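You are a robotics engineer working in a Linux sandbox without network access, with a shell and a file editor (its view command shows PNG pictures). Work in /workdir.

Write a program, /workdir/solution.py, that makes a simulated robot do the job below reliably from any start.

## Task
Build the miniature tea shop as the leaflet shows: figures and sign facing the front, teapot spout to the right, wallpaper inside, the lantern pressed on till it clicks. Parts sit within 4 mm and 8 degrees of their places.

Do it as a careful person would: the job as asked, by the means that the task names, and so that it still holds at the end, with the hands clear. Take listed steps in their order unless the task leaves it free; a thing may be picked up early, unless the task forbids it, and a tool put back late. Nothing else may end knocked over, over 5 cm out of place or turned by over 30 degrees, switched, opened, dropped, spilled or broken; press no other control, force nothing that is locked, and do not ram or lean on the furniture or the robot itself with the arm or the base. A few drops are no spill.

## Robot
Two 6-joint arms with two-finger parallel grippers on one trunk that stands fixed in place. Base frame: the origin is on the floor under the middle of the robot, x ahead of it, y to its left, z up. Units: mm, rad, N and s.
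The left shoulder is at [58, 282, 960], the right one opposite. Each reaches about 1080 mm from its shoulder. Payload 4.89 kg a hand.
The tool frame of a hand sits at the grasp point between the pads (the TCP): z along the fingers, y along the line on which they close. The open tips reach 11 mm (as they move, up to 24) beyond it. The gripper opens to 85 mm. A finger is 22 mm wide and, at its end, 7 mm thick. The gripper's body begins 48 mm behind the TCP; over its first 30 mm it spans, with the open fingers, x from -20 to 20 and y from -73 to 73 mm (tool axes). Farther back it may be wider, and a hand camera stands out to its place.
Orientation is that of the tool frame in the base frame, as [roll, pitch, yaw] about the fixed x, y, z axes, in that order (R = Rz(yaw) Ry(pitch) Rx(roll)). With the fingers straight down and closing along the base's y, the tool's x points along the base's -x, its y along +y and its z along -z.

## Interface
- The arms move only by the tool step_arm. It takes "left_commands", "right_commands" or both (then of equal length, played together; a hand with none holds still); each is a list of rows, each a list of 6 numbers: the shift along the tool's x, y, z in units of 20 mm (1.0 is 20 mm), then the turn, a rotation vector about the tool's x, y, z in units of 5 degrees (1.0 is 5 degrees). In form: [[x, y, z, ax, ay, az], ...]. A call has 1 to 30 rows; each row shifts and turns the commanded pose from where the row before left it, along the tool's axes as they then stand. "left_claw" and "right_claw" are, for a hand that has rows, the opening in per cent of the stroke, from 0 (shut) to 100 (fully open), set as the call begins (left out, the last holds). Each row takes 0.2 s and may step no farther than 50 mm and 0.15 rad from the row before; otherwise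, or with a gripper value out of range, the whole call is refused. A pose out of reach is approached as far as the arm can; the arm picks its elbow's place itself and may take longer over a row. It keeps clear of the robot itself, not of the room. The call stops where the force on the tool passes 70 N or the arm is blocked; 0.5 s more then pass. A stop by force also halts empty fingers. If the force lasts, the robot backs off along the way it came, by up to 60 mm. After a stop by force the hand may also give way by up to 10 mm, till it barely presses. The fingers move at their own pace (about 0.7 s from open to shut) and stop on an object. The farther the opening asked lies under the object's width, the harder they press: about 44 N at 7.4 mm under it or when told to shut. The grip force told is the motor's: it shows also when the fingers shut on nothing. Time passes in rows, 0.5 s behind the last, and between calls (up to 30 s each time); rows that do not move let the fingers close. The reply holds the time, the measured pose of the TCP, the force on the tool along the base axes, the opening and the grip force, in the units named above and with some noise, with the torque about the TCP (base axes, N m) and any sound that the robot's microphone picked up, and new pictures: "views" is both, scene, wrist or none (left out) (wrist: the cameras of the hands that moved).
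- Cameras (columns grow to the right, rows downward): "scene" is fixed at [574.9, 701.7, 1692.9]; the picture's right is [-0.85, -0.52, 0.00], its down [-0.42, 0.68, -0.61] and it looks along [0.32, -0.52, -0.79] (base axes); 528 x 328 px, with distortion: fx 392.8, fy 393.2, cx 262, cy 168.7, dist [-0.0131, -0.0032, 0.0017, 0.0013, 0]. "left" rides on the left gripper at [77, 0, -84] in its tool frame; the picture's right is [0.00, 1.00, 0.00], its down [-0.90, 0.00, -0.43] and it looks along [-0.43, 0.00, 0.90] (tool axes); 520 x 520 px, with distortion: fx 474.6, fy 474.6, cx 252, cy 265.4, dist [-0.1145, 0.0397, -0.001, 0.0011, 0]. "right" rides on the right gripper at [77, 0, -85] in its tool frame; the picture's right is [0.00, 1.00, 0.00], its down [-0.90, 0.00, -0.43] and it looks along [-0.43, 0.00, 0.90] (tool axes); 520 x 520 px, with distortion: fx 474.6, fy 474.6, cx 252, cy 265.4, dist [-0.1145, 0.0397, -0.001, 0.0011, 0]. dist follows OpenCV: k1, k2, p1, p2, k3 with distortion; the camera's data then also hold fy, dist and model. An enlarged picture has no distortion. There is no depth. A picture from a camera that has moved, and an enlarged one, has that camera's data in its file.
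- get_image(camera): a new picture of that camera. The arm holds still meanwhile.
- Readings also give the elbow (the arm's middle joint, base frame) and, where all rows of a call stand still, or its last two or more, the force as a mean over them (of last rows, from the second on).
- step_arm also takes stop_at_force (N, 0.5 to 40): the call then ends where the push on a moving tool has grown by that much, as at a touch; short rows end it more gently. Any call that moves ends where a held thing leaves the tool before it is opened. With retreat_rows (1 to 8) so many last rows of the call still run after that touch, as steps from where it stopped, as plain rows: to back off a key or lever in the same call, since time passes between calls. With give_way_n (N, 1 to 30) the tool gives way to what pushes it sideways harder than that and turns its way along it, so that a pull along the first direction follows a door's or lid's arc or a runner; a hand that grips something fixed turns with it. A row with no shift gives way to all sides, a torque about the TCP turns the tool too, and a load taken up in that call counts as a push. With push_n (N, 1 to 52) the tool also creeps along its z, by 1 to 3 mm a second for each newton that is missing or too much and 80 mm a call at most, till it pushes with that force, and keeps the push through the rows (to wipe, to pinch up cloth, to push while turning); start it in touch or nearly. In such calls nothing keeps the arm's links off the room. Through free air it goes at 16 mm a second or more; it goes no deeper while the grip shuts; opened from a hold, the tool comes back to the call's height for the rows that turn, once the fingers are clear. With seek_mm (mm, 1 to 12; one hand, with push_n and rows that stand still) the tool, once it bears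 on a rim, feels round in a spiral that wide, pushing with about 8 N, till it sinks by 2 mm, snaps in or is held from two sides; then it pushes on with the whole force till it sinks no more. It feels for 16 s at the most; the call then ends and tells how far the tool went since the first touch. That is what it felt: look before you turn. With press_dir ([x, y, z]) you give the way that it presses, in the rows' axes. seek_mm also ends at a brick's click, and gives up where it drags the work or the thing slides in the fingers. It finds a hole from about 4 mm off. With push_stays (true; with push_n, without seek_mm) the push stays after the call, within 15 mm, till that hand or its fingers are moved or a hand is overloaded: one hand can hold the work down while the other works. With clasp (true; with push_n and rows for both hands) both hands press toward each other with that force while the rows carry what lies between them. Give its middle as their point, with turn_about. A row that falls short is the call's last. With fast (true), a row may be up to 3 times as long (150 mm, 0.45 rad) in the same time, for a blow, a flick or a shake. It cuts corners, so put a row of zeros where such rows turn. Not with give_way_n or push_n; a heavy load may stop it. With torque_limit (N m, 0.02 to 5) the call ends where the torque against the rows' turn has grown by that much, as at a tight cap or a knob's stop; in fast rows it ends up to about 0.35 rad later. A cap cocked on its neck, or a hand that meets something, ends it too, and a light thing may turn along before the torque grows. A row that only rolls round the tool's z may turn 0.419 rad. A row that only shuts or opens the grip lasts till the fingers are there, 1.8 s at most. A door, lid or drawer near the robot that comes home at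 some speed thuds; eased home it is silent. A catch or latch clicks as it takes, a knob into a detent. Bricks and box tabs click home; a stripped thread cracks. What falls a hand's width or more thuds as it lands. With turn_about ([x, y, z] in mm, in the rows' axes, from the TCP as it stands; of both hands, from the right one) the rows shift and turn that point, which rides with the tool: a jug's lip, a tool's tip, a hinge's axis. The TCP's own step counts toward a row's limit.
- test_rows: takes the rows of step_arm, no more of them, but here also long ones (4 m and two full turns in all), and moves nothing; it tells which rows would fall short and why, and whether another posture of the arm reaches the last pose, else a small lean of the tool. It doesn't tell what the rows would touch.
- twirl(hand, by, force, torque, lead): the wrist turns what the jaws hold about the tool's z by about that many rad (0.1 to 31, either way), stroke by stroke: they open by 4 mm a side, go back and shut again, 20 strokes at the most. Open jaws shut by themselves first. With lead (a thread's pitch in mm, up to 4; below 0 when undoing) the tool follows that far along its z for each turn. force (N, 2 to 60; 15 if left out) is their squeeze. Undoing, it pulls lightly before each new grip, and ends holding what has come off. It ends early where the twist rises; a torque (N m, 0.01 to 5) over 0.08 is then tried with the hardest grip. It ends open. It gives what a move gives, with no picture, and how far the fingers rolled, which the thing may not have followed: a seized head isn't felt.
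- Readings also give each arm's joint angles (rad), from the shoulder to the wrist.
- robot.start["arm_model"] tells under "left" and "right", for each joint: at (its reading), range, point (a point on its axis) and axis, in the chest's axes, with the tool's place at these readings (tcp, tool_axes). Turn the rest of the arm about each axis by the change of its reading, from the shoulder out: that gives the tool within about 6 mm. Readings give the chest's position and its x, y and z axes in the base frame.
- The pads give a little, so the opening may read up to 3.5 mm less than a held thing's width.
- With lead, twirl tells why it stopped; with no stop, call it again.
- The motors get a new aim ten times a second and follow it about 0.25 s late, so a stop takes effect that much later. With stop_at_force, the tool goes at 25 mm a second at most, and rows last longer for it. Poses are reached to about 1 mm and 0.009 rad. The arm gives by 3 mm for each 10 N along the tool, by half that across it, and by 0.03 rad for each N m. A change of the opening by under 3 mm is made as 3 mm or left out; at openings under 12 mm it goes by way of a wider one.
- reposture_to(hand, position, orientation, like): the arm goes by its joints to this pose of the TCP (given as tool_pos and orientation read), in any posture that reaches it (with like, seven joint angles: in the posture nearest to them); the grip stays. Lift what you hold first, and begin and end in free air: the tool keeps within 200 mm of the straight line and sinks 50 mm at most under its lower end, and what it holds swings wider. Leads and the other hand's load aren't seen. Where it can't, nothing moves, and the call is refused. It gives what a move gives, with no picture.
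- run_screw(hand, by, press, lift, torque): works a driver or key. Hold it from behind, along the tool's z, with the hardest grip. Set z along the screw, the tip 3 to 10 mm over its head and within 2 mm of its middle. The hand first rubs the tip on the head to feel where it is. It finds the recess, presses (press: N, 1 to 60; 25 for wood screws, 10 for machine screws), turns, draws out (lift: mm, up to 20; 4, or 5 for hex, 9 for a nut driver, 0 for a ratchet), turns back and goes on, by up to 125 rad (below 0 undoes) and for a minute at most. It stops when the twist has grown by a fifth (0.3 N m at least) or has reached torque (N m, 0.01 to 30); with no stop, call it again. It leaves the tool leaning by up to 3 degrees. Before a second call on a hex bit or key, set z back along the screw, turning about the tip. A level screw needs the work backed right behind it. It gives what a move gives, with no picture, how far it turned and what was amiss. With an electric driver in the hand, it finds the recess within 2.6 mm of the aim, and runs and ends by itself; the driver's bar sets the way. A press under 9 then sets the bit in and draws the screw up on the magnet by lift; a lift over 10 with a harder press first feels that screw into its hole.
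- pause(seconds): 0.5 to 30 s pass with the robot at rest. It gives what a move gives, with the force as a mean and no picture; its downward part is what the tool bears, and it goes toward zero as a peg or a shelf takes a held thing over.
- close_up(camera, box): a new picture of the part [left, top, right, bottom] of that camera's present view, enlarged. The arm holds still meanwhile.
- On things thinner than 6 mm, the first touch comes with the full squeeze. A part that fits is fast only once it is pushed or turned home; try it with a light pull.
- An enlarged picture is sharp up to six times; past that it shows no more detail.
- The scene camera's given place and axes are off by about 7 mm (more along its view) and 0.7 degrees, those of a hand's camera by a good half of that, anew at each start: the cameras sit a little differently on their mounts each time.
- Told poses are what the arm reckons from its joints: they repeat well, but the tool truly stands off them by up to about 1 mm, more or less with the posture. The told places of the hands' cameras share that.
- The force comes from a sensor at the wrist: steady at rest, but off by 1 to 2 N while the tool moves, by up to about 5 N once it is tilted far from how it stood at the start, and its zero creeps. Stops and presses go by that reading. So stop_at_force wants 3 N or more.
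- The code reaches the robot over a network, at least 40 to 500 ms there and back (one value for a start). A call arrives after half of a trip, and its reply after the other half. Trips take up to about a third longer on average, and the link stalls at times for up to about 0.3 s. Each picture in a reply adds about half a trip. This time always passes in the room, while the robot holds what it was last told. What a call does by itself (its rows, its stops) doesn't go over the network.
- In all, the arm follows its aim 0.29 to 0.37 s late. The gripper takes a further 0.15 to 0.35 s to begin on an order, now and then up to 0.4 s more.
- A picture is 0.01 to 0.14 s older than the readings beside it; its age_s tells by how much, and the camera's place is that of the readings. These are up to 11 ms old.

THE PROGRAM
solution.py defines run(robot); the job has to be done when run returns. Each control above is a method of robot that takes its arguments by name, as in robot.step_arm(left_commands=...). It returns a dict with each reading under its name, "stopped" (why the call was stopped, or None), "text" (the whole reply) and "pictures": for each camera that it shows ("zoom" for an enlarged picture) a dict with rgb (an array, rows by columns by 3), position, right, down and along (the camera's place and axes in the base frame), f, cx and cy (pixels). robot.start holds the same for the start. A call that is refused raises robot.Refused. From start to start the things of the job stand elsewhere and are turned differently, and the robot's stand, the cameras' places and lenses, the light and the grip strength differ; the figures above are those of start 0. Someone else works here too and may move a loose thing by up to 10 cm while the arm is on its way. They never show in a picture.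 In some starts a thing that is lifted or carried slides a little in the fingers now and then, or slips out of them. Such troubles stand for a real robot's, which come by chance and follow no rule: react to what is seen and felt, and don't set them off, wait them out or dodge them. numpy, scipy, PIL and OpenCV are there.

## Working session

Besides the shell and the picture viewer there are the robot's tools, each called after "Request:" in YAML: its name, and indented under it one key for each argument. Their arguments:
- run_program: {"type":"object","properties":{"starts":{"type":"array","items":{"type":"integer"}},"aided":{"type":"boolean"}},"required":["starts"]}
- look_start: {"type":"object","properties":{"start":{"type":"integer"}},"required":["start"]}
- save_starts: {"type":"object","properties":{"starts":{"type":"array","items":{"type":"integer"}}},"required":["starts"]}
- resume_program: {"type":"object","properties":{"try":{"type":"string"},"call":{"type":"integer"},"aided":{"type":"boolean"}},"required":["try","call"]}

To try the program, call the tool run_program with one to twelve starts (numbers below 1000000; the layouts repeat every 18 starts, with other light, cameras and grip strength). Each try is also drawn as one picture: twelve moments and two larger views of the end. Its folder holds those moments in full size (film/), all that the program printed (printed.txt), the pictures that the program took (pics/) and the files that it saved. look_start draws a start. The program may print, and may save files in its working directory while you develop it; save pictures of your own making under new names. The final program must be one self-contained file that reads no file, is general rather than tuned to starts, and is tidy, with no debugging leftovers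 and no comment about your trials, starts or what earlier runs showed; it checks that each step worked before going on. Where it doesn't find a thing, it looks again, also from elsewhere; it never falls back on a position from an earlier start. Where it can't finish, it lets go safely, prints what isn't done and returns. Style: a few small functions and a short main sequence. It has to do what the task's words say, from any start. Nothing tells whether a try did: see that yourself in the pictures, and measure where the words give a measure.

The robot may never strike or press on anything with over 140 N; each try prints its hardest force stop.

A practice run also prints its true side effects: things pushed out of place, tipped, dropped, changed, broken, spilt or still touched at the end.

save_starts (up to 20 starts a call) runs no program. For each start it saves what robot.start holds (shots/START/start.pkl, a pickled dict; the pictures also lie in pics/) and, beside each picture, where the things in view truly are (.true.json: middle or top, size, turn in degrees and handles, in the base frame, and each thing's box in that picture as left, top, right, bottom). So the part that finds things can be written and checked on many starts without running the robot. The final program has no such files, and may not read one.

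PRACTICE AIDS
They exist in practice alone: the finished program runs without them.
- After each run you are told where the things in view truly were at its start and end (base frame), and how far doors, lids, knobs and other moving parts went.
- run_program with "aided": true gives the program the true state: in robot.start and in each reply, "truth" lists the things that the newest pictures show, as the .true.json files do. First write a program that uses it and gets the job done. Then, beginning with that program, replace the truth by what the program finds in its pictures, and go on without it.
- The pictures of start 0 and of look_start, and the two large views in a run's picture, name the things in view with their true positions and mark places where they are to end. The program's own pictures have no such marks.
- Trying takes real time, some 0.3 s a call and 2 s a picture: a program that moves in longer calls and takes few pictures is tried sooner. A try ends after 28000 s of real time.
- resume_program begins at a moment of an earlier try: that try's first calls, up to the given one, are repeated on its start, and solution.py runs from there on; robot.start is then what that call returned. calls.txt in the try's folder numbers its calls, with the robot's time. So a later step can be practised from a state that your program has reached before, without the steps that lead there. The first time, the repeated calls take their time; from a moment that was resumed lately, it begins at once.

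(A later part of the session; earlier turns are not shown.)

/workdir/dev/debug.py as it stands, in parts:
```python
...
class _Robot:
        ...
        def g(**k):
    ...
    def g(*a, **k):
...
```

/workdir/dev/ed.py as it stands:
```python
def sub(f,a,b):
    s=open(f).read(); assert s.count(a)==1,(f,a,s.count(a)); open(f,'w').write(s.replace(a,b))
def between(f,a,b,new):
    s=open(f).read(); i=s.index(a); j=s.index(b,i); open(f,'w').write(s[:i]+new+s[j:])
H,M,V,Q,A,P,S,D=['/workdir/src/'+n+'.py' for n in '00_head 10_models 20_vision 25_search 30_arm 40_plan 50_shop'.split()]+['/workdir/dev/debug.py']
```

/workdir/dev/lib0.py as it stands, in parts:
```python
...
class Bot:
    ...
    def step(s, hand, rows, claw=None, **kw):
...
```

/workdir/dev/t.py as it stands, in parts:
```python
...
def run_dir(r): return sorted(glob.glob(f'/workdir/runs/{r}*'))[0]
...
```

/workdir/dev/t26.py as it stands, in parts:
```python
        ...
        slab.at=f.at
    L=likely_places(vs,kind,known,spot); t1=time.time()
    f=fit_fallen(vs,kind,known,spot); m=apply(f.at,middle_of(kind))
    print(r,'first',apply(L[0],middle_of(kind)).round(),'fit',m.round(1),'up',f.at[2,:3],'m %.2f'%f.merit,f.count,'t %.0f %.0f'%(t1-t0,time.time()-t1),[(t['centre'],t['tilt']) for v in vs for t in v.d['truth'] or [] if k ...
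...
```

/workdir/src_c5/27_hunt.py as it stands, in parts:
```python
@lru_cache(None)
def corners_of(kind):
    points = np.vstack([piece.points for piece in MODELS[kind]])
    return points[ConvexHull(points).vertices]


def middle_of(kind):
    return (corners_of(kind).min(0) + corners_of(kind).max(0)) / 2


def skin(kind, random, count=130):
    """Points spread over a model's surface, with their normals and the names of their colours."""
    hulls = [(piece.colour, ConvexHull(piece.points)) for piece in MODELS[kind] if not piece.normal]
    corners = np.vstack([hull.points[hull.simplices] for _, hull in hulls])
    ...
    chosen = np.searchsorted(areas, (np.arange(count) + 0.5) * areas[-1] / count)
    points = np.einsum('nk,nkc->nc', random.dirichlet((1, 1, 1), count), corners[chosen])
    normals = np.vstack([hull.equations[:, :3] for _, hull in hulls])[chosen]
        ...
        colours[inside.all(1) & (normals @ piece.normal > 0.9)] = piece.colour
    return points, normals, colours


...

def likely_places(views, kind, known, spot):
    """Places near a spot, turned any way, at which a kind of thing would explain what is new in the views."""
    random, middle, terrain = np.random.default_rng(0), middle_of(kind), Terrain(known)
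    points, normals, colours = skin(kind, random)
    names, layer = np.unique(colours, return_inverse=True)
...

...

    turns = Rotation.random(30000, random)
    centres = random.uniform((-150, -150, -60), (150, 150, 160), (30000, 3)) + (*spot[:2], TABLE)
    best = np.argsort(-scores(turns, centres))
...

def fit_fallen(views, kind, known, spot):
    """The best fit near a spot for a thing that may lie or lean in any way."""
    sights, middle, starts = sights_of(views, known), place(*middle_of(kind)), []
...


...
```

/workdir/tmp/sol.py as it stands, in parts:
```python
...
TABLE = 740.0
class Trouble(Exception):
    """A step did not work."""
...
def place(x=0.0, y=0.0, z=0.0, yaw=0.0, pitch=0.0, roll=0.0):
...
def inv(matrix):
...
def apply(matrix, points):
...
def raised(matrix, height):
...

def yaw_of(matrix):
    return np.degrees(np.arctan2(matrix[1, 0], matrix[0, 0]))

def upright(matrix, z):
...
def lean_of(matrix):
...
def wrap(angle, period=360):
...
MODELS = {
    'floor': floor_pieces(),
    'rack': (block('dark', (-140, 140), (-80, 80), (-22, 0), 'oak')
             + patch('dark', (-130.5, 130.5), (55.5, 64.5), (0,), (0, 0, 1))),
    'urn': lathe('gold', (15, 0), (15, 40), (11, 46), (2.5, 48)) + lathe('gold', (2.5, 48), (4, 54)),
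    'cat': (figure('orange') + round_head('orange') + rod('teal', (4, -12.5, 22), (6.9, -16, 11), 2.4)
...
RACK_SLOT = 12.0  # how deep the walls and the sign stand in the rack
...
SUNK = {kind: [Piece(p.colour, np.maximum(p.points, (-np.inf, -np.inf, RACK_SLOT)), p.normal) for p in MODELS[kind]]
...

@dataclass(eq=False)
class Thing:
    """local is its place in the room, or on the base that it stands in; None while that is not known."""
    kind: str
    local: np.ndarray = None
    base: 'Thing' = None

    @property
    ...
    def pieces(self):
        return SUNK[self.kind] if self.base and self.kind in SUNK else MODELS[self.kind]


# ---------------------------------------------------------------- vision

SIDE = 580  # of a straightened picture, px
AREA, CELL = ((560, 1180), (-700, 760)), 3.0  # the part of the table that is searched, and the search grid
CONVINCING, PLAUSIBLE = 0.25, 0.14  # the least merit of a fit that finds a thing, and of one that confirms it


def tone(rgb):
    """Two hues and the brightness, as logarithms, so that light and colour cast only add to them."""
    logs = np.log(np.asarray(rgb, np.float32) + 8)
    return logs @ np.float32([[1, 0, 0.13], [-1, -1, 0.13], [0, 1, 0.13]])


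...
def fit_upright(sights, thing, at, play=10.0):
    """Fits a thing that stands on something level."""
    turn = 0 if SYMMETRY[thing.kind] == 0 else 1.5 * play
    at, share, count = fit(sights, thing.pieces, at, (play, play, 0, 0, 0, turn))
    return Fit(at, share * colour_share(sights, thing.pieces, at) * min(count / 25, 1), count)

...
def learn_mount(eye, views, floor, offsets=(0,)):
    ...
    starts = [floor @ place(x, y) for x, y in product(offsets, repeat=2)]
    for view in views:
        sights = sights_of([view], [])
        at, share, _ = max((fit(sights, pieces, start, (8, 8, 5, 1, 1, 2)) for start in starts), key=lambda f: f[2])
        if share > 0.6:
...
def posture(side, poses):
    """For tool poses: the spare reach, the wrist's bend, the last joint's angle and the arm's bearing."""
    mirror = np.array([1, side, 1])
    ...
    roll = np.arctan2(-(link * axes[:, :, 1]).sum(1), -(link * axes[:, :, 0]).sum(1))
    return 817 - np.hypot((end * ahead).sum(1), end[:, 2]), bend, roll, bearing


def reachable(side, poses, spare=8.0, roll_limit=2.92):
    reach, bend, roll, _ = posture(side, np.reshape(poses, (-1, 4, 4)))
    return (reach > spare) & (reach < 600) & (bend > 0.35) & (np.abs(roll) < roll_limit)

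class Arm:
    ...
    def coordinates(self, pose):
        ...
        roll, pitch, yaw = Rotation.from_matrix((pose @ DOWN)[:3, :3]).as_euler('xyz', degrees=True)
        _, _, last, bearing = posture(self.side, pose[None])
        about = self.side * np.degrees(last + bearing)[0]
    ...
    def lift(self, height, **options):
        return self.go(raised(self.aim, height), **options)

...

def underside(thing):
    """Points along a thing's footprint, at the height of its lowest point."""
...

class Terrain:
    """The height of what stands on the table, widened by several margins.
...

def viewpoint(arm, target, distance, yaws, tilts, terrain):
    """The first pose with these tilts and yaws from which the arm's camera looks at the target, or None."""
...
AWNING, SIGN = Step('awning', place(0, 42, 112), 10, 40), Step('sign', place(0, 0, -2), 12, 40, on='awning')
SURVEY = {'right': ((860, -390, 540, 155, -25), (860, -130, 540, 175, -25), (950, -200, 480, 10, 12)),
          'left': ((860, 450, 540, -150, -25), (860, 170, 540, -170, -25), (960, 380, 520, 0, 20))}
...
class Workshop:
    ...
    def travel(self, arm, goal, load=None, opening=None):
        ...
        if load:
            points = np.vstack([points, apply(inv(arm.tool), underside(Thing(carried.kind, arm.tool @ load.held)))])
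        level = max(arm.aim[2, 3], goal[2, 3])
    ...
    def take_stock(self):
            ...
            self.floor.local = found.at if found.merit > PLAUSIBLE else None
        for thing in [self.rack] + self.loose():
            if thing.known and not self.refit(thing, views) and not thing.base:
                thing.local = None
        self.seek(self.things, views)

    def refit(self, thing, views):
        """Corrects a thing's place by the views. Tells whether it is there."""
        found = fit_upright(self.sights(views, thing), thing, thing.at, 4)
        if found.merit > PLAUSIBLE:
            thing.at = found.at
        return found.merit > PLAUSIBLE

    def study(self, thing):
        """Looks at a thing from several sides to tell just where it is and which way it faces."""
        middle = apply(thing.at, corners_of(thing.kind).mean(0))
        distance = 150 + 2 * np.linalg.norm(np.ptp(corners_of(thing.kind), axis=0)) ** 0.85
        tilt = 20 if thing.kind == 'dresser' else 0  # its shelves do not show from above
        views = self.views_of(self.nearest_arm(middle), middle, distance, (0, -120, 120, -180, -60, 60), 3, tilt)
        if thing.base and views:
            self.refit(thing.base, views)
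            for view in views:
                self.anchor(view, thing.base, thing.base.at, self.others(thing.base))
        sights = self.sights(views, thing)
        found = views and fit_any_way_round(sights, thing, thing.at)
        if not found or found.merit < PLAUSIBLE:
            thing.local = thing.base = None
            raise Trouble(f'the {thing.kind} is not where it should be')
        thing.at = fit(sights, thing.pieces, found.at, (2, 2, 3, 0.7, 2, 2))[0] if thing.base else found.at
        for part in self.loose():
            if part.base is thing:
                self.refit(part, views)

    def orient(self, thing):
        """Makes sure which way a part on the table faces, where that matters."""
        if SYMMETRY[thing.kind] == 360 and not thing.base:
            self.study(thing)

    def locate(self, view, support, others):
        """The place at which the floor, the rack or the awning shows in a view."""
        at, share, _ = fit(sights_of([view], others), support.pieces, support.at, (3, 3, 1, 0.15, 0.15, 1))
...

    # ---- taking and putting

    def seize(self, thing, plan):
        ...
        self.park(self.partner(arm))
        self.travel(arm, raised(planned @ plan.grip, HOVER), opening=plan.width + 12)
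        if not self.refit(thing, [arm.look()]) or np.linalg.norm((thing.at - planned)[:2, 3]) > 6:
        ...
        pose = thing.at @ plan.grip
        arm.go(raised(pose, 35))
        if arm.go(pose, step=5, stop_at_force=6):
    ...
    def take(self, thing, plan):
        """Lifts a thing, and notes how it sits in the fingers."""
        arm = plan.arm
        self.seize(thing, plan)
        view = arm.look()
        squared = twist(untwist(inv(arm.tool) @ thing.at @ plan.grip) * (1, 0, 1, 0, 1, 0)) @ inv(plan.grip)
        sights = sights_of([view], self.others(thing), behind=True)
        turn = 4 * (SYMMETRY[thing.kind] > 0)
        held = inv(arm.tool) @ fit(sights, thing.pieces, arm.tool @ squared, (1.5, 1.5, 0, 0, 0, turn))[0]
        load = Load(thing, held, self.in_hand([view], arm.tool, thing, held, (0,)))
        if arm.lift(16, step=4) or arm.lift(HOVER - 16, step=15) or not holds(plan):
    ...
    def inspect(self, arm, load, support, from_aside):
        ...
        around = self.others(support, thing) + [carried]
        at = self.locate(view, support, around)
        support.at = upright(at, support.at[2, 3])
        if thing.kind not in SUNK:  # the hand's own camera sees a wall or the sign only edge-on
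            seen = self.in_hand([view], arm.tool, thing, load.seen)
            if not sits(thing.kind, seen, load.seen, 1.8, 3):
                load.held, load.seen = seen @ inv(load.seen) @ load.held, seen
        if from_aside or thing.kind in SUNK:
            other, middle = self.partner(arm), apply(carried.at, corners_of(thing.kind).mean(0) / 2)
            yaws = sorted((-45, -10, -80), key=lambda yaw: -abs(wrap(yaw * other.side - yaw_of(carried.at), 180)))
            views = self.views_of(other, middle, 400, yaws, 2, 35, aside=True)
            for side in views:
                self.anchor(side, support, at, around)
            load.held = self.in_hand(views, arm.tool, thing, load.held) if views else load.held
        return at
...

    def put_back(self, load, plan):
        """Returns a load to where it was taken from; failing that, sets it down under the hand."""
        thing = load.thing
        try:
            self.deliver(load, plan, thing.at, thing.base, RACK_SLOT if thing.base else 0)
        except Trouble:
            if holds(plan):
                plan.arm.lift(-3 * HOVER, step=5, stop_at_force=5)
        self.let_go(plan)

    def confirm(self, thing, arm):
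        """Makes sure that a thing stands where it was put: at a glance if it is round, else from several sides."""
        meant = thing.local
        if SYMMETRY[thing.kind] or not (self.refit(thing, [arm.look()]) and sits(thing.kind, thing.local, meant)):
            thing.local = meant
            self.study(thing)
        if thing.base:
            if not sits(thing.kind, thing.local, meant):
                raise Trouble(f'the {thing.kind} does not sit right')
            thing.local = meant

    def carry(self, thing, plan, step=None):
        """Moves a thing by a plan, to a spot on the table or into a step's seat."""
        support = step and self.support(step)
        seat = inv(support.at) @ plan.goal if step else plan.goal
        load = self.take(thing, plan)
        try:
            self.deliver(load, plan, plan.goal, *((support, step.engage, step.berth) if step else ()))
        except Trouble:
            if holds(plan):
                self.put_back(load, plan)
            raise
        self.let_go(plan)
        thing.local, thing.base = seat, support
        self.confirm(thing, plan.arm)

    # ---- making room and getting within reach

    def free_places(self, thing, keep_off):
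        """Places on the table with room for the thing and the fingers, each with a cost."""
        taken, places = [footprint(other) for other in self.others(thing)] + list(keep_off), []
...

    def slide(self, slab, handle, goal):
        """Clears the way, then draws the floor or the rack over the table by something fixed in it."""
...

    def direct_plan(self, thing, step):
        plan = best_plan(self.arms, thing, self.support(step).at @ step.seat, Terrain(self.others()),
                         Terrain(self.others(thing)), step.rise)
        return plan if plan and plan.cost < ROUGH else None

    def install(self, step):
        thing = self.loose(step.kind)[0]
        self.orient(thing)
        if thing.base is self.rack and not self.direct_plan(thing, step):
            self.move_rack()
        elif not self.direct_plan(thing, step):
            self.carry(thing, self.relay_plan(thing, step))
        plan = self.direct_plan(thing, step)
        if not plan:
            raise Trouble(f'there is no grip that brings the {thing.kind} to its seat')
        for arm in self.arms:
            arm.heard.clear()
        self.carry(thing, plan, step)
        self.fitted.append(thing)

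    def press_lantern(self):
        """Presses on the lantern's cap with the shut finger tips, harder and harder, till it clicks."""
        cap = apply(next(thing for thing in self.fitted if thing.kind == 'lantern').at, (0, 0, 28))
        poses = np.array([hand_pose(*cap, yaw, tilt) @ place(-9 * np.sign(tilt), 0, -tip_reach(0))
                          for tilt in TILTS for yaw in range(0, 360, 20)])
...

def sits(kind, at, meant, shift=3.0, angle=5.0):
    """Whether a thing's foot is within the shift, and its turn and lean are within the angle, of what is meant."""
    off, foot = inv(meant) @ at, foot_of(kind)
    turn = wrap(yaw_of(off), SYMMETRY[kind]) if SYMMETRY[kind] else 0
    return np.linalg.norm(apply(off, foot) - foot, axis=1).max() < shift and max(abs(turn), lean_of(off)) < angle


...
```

View /workdir/tmp/a.png

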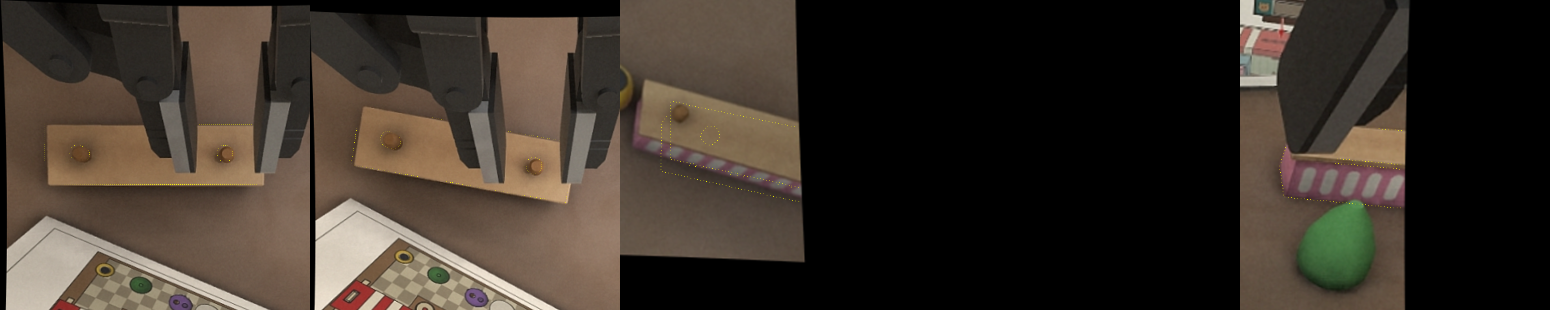

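```bash
cd /workdir/dev; python - <<'EOF'
from ed import *
U='/workdir/src/27_hunt.py'; R='/workdir/src/45_rescue.py'
# ---- head / models
sub(H,'''def yaw_of(matrix):''','''def backed(tool, height):
    """A tool's place drawn back as steeply as it can go along its pads."""
    return place(*height * ((0, 0, 1) - tool[2, 1] * tool[:3, 1])) @ tool


def yaw_of(matrix):''')
sub(M,'''    """local is its place in the room, or on the base that it stands in; None while that is not known."""
    kind: str
    local: np.ndarray = None
    base: 'Thing' = None
''','''    """local is its place in the room, or on the base that it stands in.

    While that is not known it is None, and clue may tell near which point the thing was lost.
    """
    kind: str
    local: np.ndarray = None
    base: 'Thing' = None
    clue: np.ndarray = None
''')
sub(M,'''        return SUNK[self.kind] if self.base and self.kind in SUNK else MODELS[self.kind]
''','''        return SUNK[self.kind] if self.base and self.kind in SUNK else MODELS[self.kind]

    @property
    def middle(self):
        return apply(self.at, middle_of(self.kind))

    @property
    def fallen(self):
        """Whether it is known to be anywhere but in a base or upright on the table."""
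        standing = (0, 0, 1, TABLE - FOOT.get(self.kind, 0))
        return self.known and not self.base and not np.allclose(self.at[2], standing, atol=0.01)

    def lose(self, clue=None):
        self.local, self.base, self.clue = None, None, clue
''')
s=open(U).read(); i=s.index('def skin('); head=s[:i]; open(U,'w').write('# ---------------------------------------------------------------- finding what has fallen\n\n'+s[i:])
sub(M,'''@dataclass(eq=False)
class Thing:''',head+'''@dataclass(eq=False)
class Thing:''')
# ---- vision
sub(V,'''    """Fits a thing that stands on something level."""
    turn = 0 if SYMMETRY[thing.kind] == 0 else 1.5 * play
    at, share, count = fit(sights, thing.pieces, at, (play, play, 0, 0, 0, turn))
    return Fit(at, share * colour_share(sights, thing.pieces, at) * min(count / 25, 1), count)''',
'''    """Fits a thing that may have been shifted and turned, but neither raised nor tilted."""
    turn = 0 if SYMMETRY[thing.kind] == 0 else 1.5 * play
    at, share, count = fit(sights, thing.pieces, at, (play, play, 0, 0, 0, turn), upright(at, at[2, 3]))
    colours = 0.5 if thing.fallen else colour_share(sights, thing.pieces, at)  # they differ with the light on a face
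    return Fit(at, share * colours * min(count / 25, 1), count)''')
sub(U,'''def skin(kind, random, count=130):
    """Points spread over a model's surface, with their normals and the names of their colours."""
''','''@lru_cache(None)
def skin(kind, count):
    """Points spread over a model's surface, their normals, the names of their colours, and the area of each."""
''')
sub(U,"random.dirichlet((1, 1, 1), count)","np.random.default_rng(0).dirichlet((1, 1, 1), count)")
sub(U,"    return points, normals, colours\n","    return points, normals, colours, areas[-1] / count / 2\n")
sub(U,"points, normals, colours = skin(kind, random)","points, normals, colours, _ = skin(kind, 130)")
sub(U,'''def likely_places(views, kind, known, spot):
    """Places near a spot, turned any way, at which a kind of thing would explain what is new in the views."""''',
'''def likely_places(views, kind, known, area):
    """Places in an area, turned any way, at which a kind of thing would explain what is new in the views."""''')
sub(U,"random.uniform((-150, -150, -60), (150, 150, 160), (30000, 3)) + (*spot[:2], TABLE)","random.uniform(*np.vstack([area, (TABLE - 60, TABLE + 160)]).T, (30000, 3))")
sub(U,'''def fit_fallen(views, kind, known, spot):
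    """The best fit near a spot for a thing that may lie or lean in any way."""''','''def fit_fallen(views, kind, known, area):
    """The best fit in an area for a thing that may lie or lean in any way."""''')
sub(U,"likely_places(views, kind, known, spot):\n        for flip","likely_places(views, kind, known, area):\n        for flip")
# ---- arm
sub(A,'''the last joint's angle and the arm's bearing."""''','''the last joint's angle, the bearing, the wrist's height."""''')
sub(A,"bend, roll, bearing\n","bend, roll, bearing, end[:, 2] + 960\n")
sub(A,'''    reach, bend, roll, _ = posture(side, np.reshape(poses, (-1, 4, 4)))
    return (reach > spare) & (reach < 600) & (bend > 0.35) & (np.abs(roll) < roll_limit)''','''    reach, bend, roll, _, height = posture(side, np.reshape(poses, (-1, 4, 4)))
    return (reach > spare) & (reach < 600) & (bend > 0.35) & (np.abs(roll) < roll_limit) & (height > TABLE + 115)''')
sub(A,"_, _, last, bearing = posture","_, _, last, bearing, _ = posture")
sub(A,"return self.go(raised(self.aim, height), **options)","return self.go(backed(self.aim, height), **options)")
# ---- plan
between(P,'def underside(thing):','class Terrain:','''@lru_cache(None)
def cage(kind):
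    """Points on the edges of the box round a kind of thing."""
    ends = np.array([corners_of(kind).min(0), corners_of(kind).max(0)])
    grid = np.array(list(product(*(np.linspace(a, b, int((b - a) / 8) + 2) for a, b in ends.T))))
    return grid[(grid[:, None] == ends).sum((1, 2)) >= 2]


''')
open(R,'w').write('''# ---------------------------------------------------------------- picking up what has fallen

BOXES = {'dresser': (52, 24, 73), 'counter': (110, 32, 31), 'long wall': (260, 8, 126), 'short wall': (68, 8, 126),
         'sign': (90, 5, 44), 'awning': (276, 52, 10)}
SLOTS = {'long wall': [(0, 60)], 'short wall': [(x, 60) for x in (-60, 0, 60)], 'sign': [(-70, 0), (70, 0), (0, 60)]}
ATTITUDES = ([place()], [place(pitch=90), place(pitch=-90)], [place(roll=90), place(roll=-90)])


@lru_cache(None)
def free_grips(kind):
    """Like grips, but from all round the thing."""
    hold = HOLDS[kind][0]
    pairs = [(hold.width, [(0, 0, hold.z)], [place(yaw=yaw) for yaw in range(0, 180, 10)], (hold.depth, 5, 3))]
    if kind in BOXES:
        pairs, size = [], np.array(BOXES[kind])
        for axis, frame in enumerate((place(yaw=90), place(), place(roll=90))):
            offsets = (size / 2 - 14).clip(0) * (np.arange(3) != axis)
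            spots = sorted(set(product(*np.outer(offsets, (-1, 0, 1)) + [[0], [0], [size[2] / 2]])))
            pairs += [(size[axis], spots, [frame], (12, 8, 5.5, 4, 2.5, 1, -0.5, -2, -3.5))] * int(size[axis] < 75)
    result = []
    for width, spots, frames, depths in pairs:
        turns = np.array([frame @ hand_pose(0, 0, 0, yaw, tilt) for frame in frames for yaw in ALONG
                          for tilt in range(0, 360, 15)])
        poses = [place(*spot) @ turns @ place(z=depth - tip_reach(width)) for spot in spots for depth in depths]
        costs = [np.linalg.norm(spot - middle_of(kind)) / 100 for spot in spots for _ in depths]
        result.append((width, np.vstack(poses), np.repeat(costs, len(turns))))
    return result


def contact_costs(kind, poses, width):
    """The less of a thing the pads touch the higher; infinite where it would meet another part of the hand."""
    points, _, _, area = skin(kind, 6000)
    x, y, z = ((points - poses[:, None, :3, 3]) @ poses[:, :3, :3]).transpose(2, 0, 1)
    behind = tip_reach(width) - z
    inside = (np.abs(x) < 11) & (behind > 0)
    touched = area * np.minimum(*((inside & (side * y > width / 2 - 1.5)).sum(1) for side in (-1, 1)))
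    clash = (behind > np.where(np.abs(x) < 24, 45, 90)) & (np.abs(x) < 105) | inside & (np.abs(y) > width / 2 + 1.5)
    return np.where(clash.any(1) | (touched < 35), np.inf, 100 / touched.clip(1))


def slant_costs(poses):
    """The hand should point down, with its camera on the upper side and its pads upright."""
    camera, roll, down = poses[:, 2, 0], poses[:, 2, 1], -poses[:, 2, 2]
    return np.where((down > 0.45) & (np.abs(roll) < 0.7), np.where(camera > 0, 2, 4) * camera ** 2 + 4 * roll ** 2, np.inf)


def pickups(arms, thing, terrain):
    """For each arm and width: the grips that it has room for on a fallen thing, and their costs."""
    result = []
    for arm, (width, poses, costs) in product(arms, free_grips(thing.kind)):
        costs = costs + slant_costs(thing.at @ poses)
        able = costs < np.inf
        costs[able] += terrain.costs(arm, thing.at @ poses[able], (width, width + 12))
        able = costs < np.inf
        result.append((arm, width, poses[able], costs[able] + contact_costs(thing.kind, poses[able], width)))
    return result


def turning_plan(options, goals, terrain):
    """The cheapest way to put a thing at one of the goals, which have the same side up, by the pickups; or None."""
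    plans = []
    for arm, width, poses, costs in options if len(goals) else []:
        costs = costs + slant_costs(goals[0] @ poses) + 99 * np.abs((goals[0] @ poses)[:, 2, 1])
        chosen = [i for i in np.argsort(costs)[:40] if costs[i] < 20]
        for rank, goal in enumerate(goals if chosen else []):
            total = costs[chosen] + terrain.costs(arm, goal @ poses[chosen], (width, width + 8)) + rank / len(goals)
            plans.append(Plan(total.min(), arm, width, poses[chosen][total.argmin()], goal))
    return min((plan for plan in plans if plan.cost < np.inf), key=lambda plan: plan.cost, default=None)


def resting(kind, attitude):
    """A thing in that attitude, set on the origin."""
    corners = apply(attitude, corners_of(kind))
    return place(*-(corners.min(0) + corners.max(0))[:2] / 2, -corners[:, 2].min()) @ attitude


''')
# ---- shop
sub(S,"            points = np.vstack([points, apply(inv(arm.tool), underside(Thing(carried.kind, arm.tool @ load.held)))])","            points = np.vstack([points, apply(load.held, cage(carried.kind))])")
between(S,'''        for thing in [self.rack] + self.loose():
            if thing.known and not self.refit''','''    def refit(self''','''        for thing in [self.rack] + self.loose():
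            if thing.fallen:
                thing.lose(thing.middle)
            elif thing.known and not self.refit(thing, views) and not thing.base:
                thing.lose()
        self.seek([self.floor, self.rack], views)
        for thing in self.loose():
            if thing.clue is not None:
                self.hunt(thing)
        detect(views, [thing for thing in self.loose() if not thing.known], self.others())
        for thing in self.loose():
            if not thing.known:
                thing.lose(Thing(thing.kind, fit_fallen(views, thing.kind, self.others(), AREA).at).middle)
                self.hunt(thing)
        self.seek(self.things, views)

    def hunt(self, thing):
        """Looks round its clue for a thing that may have fallen over, first widely and then from close by."""
        spot, views = np.r_[thing.clue[:2], TABLE + 30], []
        for distance, range_ in ((360, 160), (viewing_distance(thing.kind), 60)):
            views += self.views_of(self.nearest_arm(spot), spot, distance, (0, -120, 120, -180, -60, 60), 4)
            found = fit_fallen(views, thing.kind, self.others(thing), np.add.outer(spot[:2], (-range_, range_)))
            thing.local, thing.clue = found.at, None
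            spot = thing.middle
        if found.merit < FREELY_PLAUSIBLE:
            return thing.lose()
        levels = [(self.support(step), step.seat[2, 3]) for step in STEPS if step.kind == thing.kind]
        for base, level in levels + [(self.rack, -RACK_SLOT)] * (thing.kind in SUNK) + [(None, TABLE)]:
            local = inv(base.at) @ found.at if base else found.at
            if (lean_of(local) < (3 if thing.kind in SUNK else 8) and abs(local[2, 3] - level) < 3
                    and (not base or distance_to(footprint(base), spot) < 0)):
                thing.local, thing.base = upright(local, level), base

''')
sub(S,'''        middle = apply(thing.at, corners_of(thing.kind).mean(0))
        distance = 150 + 2 * np.linalg.norm(np.ptp(corners_of(thing.kind), axis=0)) ** 0.85
''','''        middle, distance = apply(thing.at, corners_of(thing.kind).mean(0)), viewing_distance(thing.kind)
''')
sub(P,'def viewpoint(arm','''def viewing_distance(kind):
    return 150 + 2 * np.linalg.norm(np.ptp(corners_of(kind), axis=0)) ** 0.85


def viewpoint(arm''')
sub(S,'''            for view in views:
                self.anchor(view, thing.base, thing.base.at, self.others(thing.base))
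''','''            views = self.anchored(views, thing.base, thing.base.at, self.others(thing.base))
''')
sub(S,"            thing.local = thing.base = None\n","            thing.lose(middle if thing.base else None)\n")
sub(S,'''        """Makes sure which way a part on the table faces, where that matters."""
        if SYMMETRY[thing.kind] == 360 and not thing.base:
            self.study(thing)''','''        """Makes sure that a part stands upright, and which way it faces where that matters."""
        for _ in range(4):
            if thing.fallen:
                self.carry(thing, *self.rescue_plan(thing))
        if thing.fallen:
            raise Trouble(f'the {thing.kind} does not stay upright')
        if SYMMETRY[thing.kind] and thing.base is not self.rack:
            self.study(thing)''')
between(S,'''        """The place at which the floor, the rack or the awning shows in a view."""''','''    # ---- taking and putting''','''        """The place at which the floor, the rack or the awning shows in a view, or None."""
        at, share, _ = fit(sights_of([view], others), support.pieces, support.at, (3, 3, 1, 0.15, 0.15, 1))
        return at if share > 0.45 else None

    def anchored(self, views, support, at, others):
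        """Those views that show the support, with their cameras shifted so that it shows at the given place."""
        result = []
        for view in views:
            shown = self.locate(view, support, others)
            if shown is not None:
                view.told = at @ inv(shown) @ view.told
                result.append(view)
        return result

''')
sub(S,"raised(planned @ plan.grip, HOVER), opening","backed(planned @ plan.grip, HOVER), opening")
sub(S,"arm.go(raised(pose, 35))","arm.go(backed(pose, 35))")
sub(S,'''        turn = 4 * (SYMMETRY[thing.kind] > 0)
        held = inv(arm.tool) @ fit(sights, thing.pieces, arm.tool @ squared, (1.5, 1.5, 0, 0, 0, turn))[0]
''','''        freedom = np.array([1.5, 1.5, 0, 0, 0, 4 * (SYMMETRY[thing.kind] > 0)]) * (not thing.fallen)
        held = inv(arm.tool) @ fit(sights, thing.pieces, arm.tool @ squared, freedom)[0]
''')
sub(S,'''        at = self.locate(view, support, around)
        support.at = upright(at, support.at[2, 3])
        if thing.kind not in SUNK:  # the hand's own camera sees a wall or the sign only edge-on
''','''        at = self.locate(view, support, around)
        if at is None:
            raise Trouble(f'the {support.kind} is not where it was')
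        support.at = upright(at, support.at[2, 3])
        if thing.kind not in SUNK or arm.opening > 12:  # else the hand's own camera sees it only edge-on
''')
sub(S,"yaw * other.side - yaw_of(carried.at), 180)","yaw * other.side - yaw_of(arm.tool), 180)")
sub(S,'''            views = self.views_of(other, middle, 400, yaws, 2, 35, aside=True)
            for side in views:
                self.anchor(side, support, at, around)
''','''            views = self.anchored(self.views_of(other, middle, 400, yaws, 2, 35, aside=True), support, at, around)
''')
between(S,'''    def put_back(self''','''    # ---- making room and getting''','''    def put_back(self, load, plan):
        """Returns a load to where it was taken from; failing that, sets it down under the hand."""
        thing, arm = load.thing, plan.arm
        try:
            self.deliver(load, plan, thing.at, thing.base, RACK_SLOT if thing.base else 0)
        except Trouble:
            if still_holds(plan):
                arm.lift(-3 * HOVER, step=5, stop_at_force=5)
            thing.lose(arm.tool[:3, 3])
        self.let_go(plan)

    def confirm(self, thing, arm):
        """Makes sure that a thing stands where it was put: at a glance if it is round, else from several sides."""
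        meant = thing.local
        if lean_of(meant) > 45 or thing.base is self.rack:
            thing.lose(thing.middle)
            self.hunt(thing)
            if not thing.known:
                raise Trouble(f'the {thing.kind} is not where it was put')
            return
        if SYMMETRY[thing.kind] or not (self.refit(thing, [arm.look()]) and sits(thing.kind, thing.local, meant)):
            thing.local = meant
            self.study(thing)
        if thing.base:
            if not sits(thing.kind, thing.local, meant):
                thing.lose(thing.middle)
                raise Trouble(f'the {thing.kind} does not sit right')
            thing.local = meant

    def carry(self, thing, plan, step=None):
        """Moves a thing by a plan, to a spot on the table or into a step's seat."""
        support, load = step and self.support(step), None
        seat = inv(support.at) @ plan.goal if step else plan.goal
        self.seize(thing, plan)
        try:
            load = self.take(thing, plan)
            self.deliver(load, plan, plan.goal, *((support, step.engage, step.berth) if step else ()))
        except Trouble:
            if still_holds(plan) and load:
                self.put_back(load, plan)
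            else:
                thing.lose(plan.arm.tool[:3, 3])
                self.let_go(plan)
            raise
        self.let_go(plan)
        thing.local, thing.base = seat, support
        self.confirm(thing, plan.arm)

''')
sub(S,'''        arm = plan.arm
        self.seize(thing, plan)
        view = arm.look()
''','''        arm, view = plan.arm, plan.arm.look()
''')
sub(S,'''        """Lifts a thing, and notes''','''        """Lifts a seized thing, and notes''')
sub(S,'''    def slide(self, slab, handle, goal):''','''    def rescue_plan(self, thing):
        """A plan that stands a fallen thing up or brings it nearer to that; and its step, if that ends in the rack."""
        kind, terrain, taken = thing.kind, Terrain(self.others(thing)), list(map(footprint, self.others(thing)))
        options, low, high = pickups(self.arms, thing, terrain), self.table.min(0), self.table.max(0)

        def unhandiness(spot):
            room = min(90, 70 - distance_to(self.table, spot), *(distance_to(other, spot) for other in taken))
            beyond = max(0, np.linalg.norm(self.nearest_arm(spot).base - spot) - 760)
            return beyond / 100 + np.linalg.norm(spot - thing.middle[:2]) / 400 - room / 25

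        grid = np.array(list(product(np.arange(low[0], high[0], 25), np.arange(low[1], high[1], 25))))
        spots = sorted((spot for spot in grid if distance_to(self.table, spot) < -15), key=unhandiness)[:12]
        for group in sorted(ATTITUDES, key=lambda group: group is not ATTITUDES[0] and abs(group[0][2] @ thing.at[2]
                                                                                         - 0) > 0.8):
            for attitude in group:
                racked = kind in SLOTS and group is not ATTITUDES[2]
                stands = ([self.rack.at @ place(x, y, 0, yaw) for x, y in SLOTS[kind] for yaw in ALONG] if racked
                          else [place(*spot, TABLE, yaw) for spot in spots for yaw in range(0, 360, 30)])
                goals = np.array(stands) @ resting(kind, attitude)
                goals = raised(goals[terrain.depths(goals, cage(kind))[2] < 1], -RACK_SLOT * racked)
                plan = turning_plan(options, goals, terrain)
                if plan:
                    return plan, Step(kind, None, RACK_SLOT, on='rack') if racked else None
        raise Trouble(f'there is no way to pick the {kind} up')

    def slide(self, slab, handle, goal):''')
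sub(S,'''        for group in sorted(ATTITUDES, key=lambda group: group is not ATTITUDES[0] and abs(group[0][2] @ thing.at[2]
                                                                                         - 0) > 0.8):
''','''        upward = np.abs(thing.at[2, :3]).argmax()
        for group in (ATTITUDES[i] for i in ((0, 2, 1) if upward == 0 else (0, 1, 2))):
''')
between(S,'''    def direct_plan(self''','''    def press_lantern''','''    def direct_plan(self, thing, step):
        after = Terrain(self.others(thing))
        plan = best_plan(self.arms, thing, self.support(step).at @ step.seat,
                         after if thing.fallen else Terrain(self.others()), after, step.rise)
        return plan if plan and plan.cost < ROUGH else None

    def install(self, step):
        thing, support = self.loose(step.kind)[0], self.support(step)
        if not (thing.fallen and thing.kind in SUNK and lean_of(thing.at) < 35 and self.direct_plan(thing, step)):
            self.orient(thing)
        if not (thing.base is support and sits(thing.kind, thing.local, step.seat)):
            if thing.base is self.rack and not self.direct_plan(thing, step):
                self.move_rack()
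            elif not self.direct_plan(thing, step):
                self.carry(thing, self.relay_plan(thing, step))
            plan = self.direct_plan(thing, step)
            if not plan:
                raise Trouble(f'there is no grip that brings the {thing.kind} to its seat')
            for arm in self.arms:
                arm.heard.clear()
            self.carry(thing, plan, step)
        self.fitted.append(thing)

''')
sub(S,'''def sits(kind''','''def still_holds(plan):
    plan.arm.send([STILL])
    return holds(plan)


def sits(kind''')
sub(S,'''    off, foot = inv(meant) @ at, foot_of(kind)
    turn = wrap(yaw_of(off), SYMMETRY[kind]) if SYMMETRY[kind] else 0
''','''    off, foot = inv(meant) @ at, foot_of(kind)
    turn = wrap(yaw_of(off), SYMMETRY[kind]) if SYMMETRY[kind] else 0
    off = off @ place(yaw=turn - yaw_of(off))
''')
sub(S,"SURVEY = {","STEPS = FURNISHINGS + WALLS + [AWNING, SIGN]\nSURVEY = {")
sub(V,"CONVINCING, PLAUSIBLE = 0.25, 0.14","FREELY_PLAUSIBLE = 0.14\nCONVINCING, PLAUSIBLE = 0.25, 0.14")
sub('/workdir/dev/t26.py',"likely_places(vs,kind,known,spot)","likely_places(vs,kind,known,np.add.outer(spot,(-160,160)))")
sub('/workdir/dev/t26.py',"fit_fallen(vs,kind,known,spot)","fit_fallen(vs,kind,known,np.add.outer(spot,(-160,160)))")
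EOF
cat > t30.py <<'EOF'
from t import *
import t8
def shop_from(run,ck):
    s=Workshop(t8.rob); c=load(f'{run_dir(run)}/ck_{ck}.pkl')
    for t,(k,local,base) in zip(s.things,c['things']): t.local,t.base=local,None if base is None else s.things[base]
    s.fitted,s.table=[s.things[i] for i in c['fitted']],c['table']; return s
def eul(p): g=Rotation.from_matrix((p@DOWN)[:3,:3]).as_euler('xyz',degrees=True); return f'y{g[2]:.0f}t{-g[1]:.0f}r{g[0]:.0f}'
def rescue(s,th):
    out=[];t0=time.time()
    for _ in range(4):
        if not th.fallen: break
        try: p,st=s.rescue_plan(th)
        except Trouble as e: out.append('NONE'); break
        out.append(f'{p.arm.name[0]}w{p.width} c{p.cost:.1f} {eul(th.at@p.grip)}>{eul(p.goal@p.grip)} up{p.goal[2,:3].round().astype(int)}'+('R' if st else ''))
        th.local=p.goal
        if st and lean_of(p.goal)<1: th.base=s.rack; th.at=p.goal
    return ' | '.join(out)+f' {time.time()-t0:.0f}s'
if __name__=='__main__':
  r=np.random.default_rng(int(sys.argv[1]))
  for n in sys.argv[2:]:
    n=int(n)
    for att in (place(roll=90),place(pitch=90),place(pitch=180)):
        s=shop_from(['021_start72','021_start79','021_start84','021_start89'][r.integers(4)],n); th=s.loose(STEPS[n].kind)[0]; th.lose(); T=Terrain(s.others())
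        if th.kind in SUNK and att[2,1]<.5 : continue
        while 1:
            at=place(r.uniform(680,980),r.uniform(-300,400) if n<15 else r.uniform(0,450),TABLE,r.uniform(0,360))@resting(th.kind,att)
            if T.depths(at[None],cage(th.kind))[1,0]<1: break
        th.local=at; print(th.kind,at[2,:3].round().astype(int),at[:2,3].round(),rescue(s,th),flush=True)
EOF
python t30.py 0 0 1 2 3 4 16 17 19
```

```text
Traceback (most recent call last):
  File "<stdin>", line 44, in <module>
  File "/workdir/dev/ed.py", line 2, in sub
    s=open(f).read(); assert s.count(a)==1,(f,a,s.count(a)); open(f,'w').write(s.replace(a,b))
                             ^^^^^^^^^^^^^
AssertionError: ('/workdir/src/20_vision.py', '    """Fits a thing that stands on something level."""\n    turn = 0 if SYMMETRY[thing.kind] == 0 else 1.5 * play\n    at, share, count = fit(sights, thing.pieces, at, (play, play, 0, 0, 0, turn))\n    return Fit(at, share * colour_share(sights, thing.pieces, at) * min(count / 25, 1), count)', 0)
Traceback (most recent call last):
  File "/workdir/dev/t30.py", line 23, in <module>
    s=shop_from(['021_start72','021_start79','021_start84','021_start89'][r.integers(4)],n); th=s.loose(STEPS[n].kind)[0]; th.lose(); T=Terrain(s.others())
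                                                                                                        ^^^^^
NameError: name 'STEPS' is not defined. Did you mean: 'TOPS'?
```

```bash
cd /workdir; grep -n "^def fit_upright\|^def colour_share" src/*.py; d=$(ls -td /tmp/bash_jobs.$UID/* | sed -n 2p); ls -la $d
```

```text
src/25_search.py:1:def colour_share(sights, pieces, at):
src/25_search.py:22:def fit_upright(sights, thing, at, play=10.0):
total 28
drwx------ 2 agent agent 4096 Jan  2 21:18 .
drwx------ 4 agent agent 4096 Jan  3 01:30 ..
-rw-r--r-- 1 agent agent    5 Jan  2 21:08 pid
-rw-r--r-- 1 agent agent    2 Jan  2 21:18 rc
-rw-r--r-- 1 agent agent    0 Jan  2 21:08 stderr
-rw-r--r-- 1 agent agent 4553 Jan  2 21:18 stdout
-rw-r--r-- 1 agent agent  314 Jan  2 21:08 waiter
```

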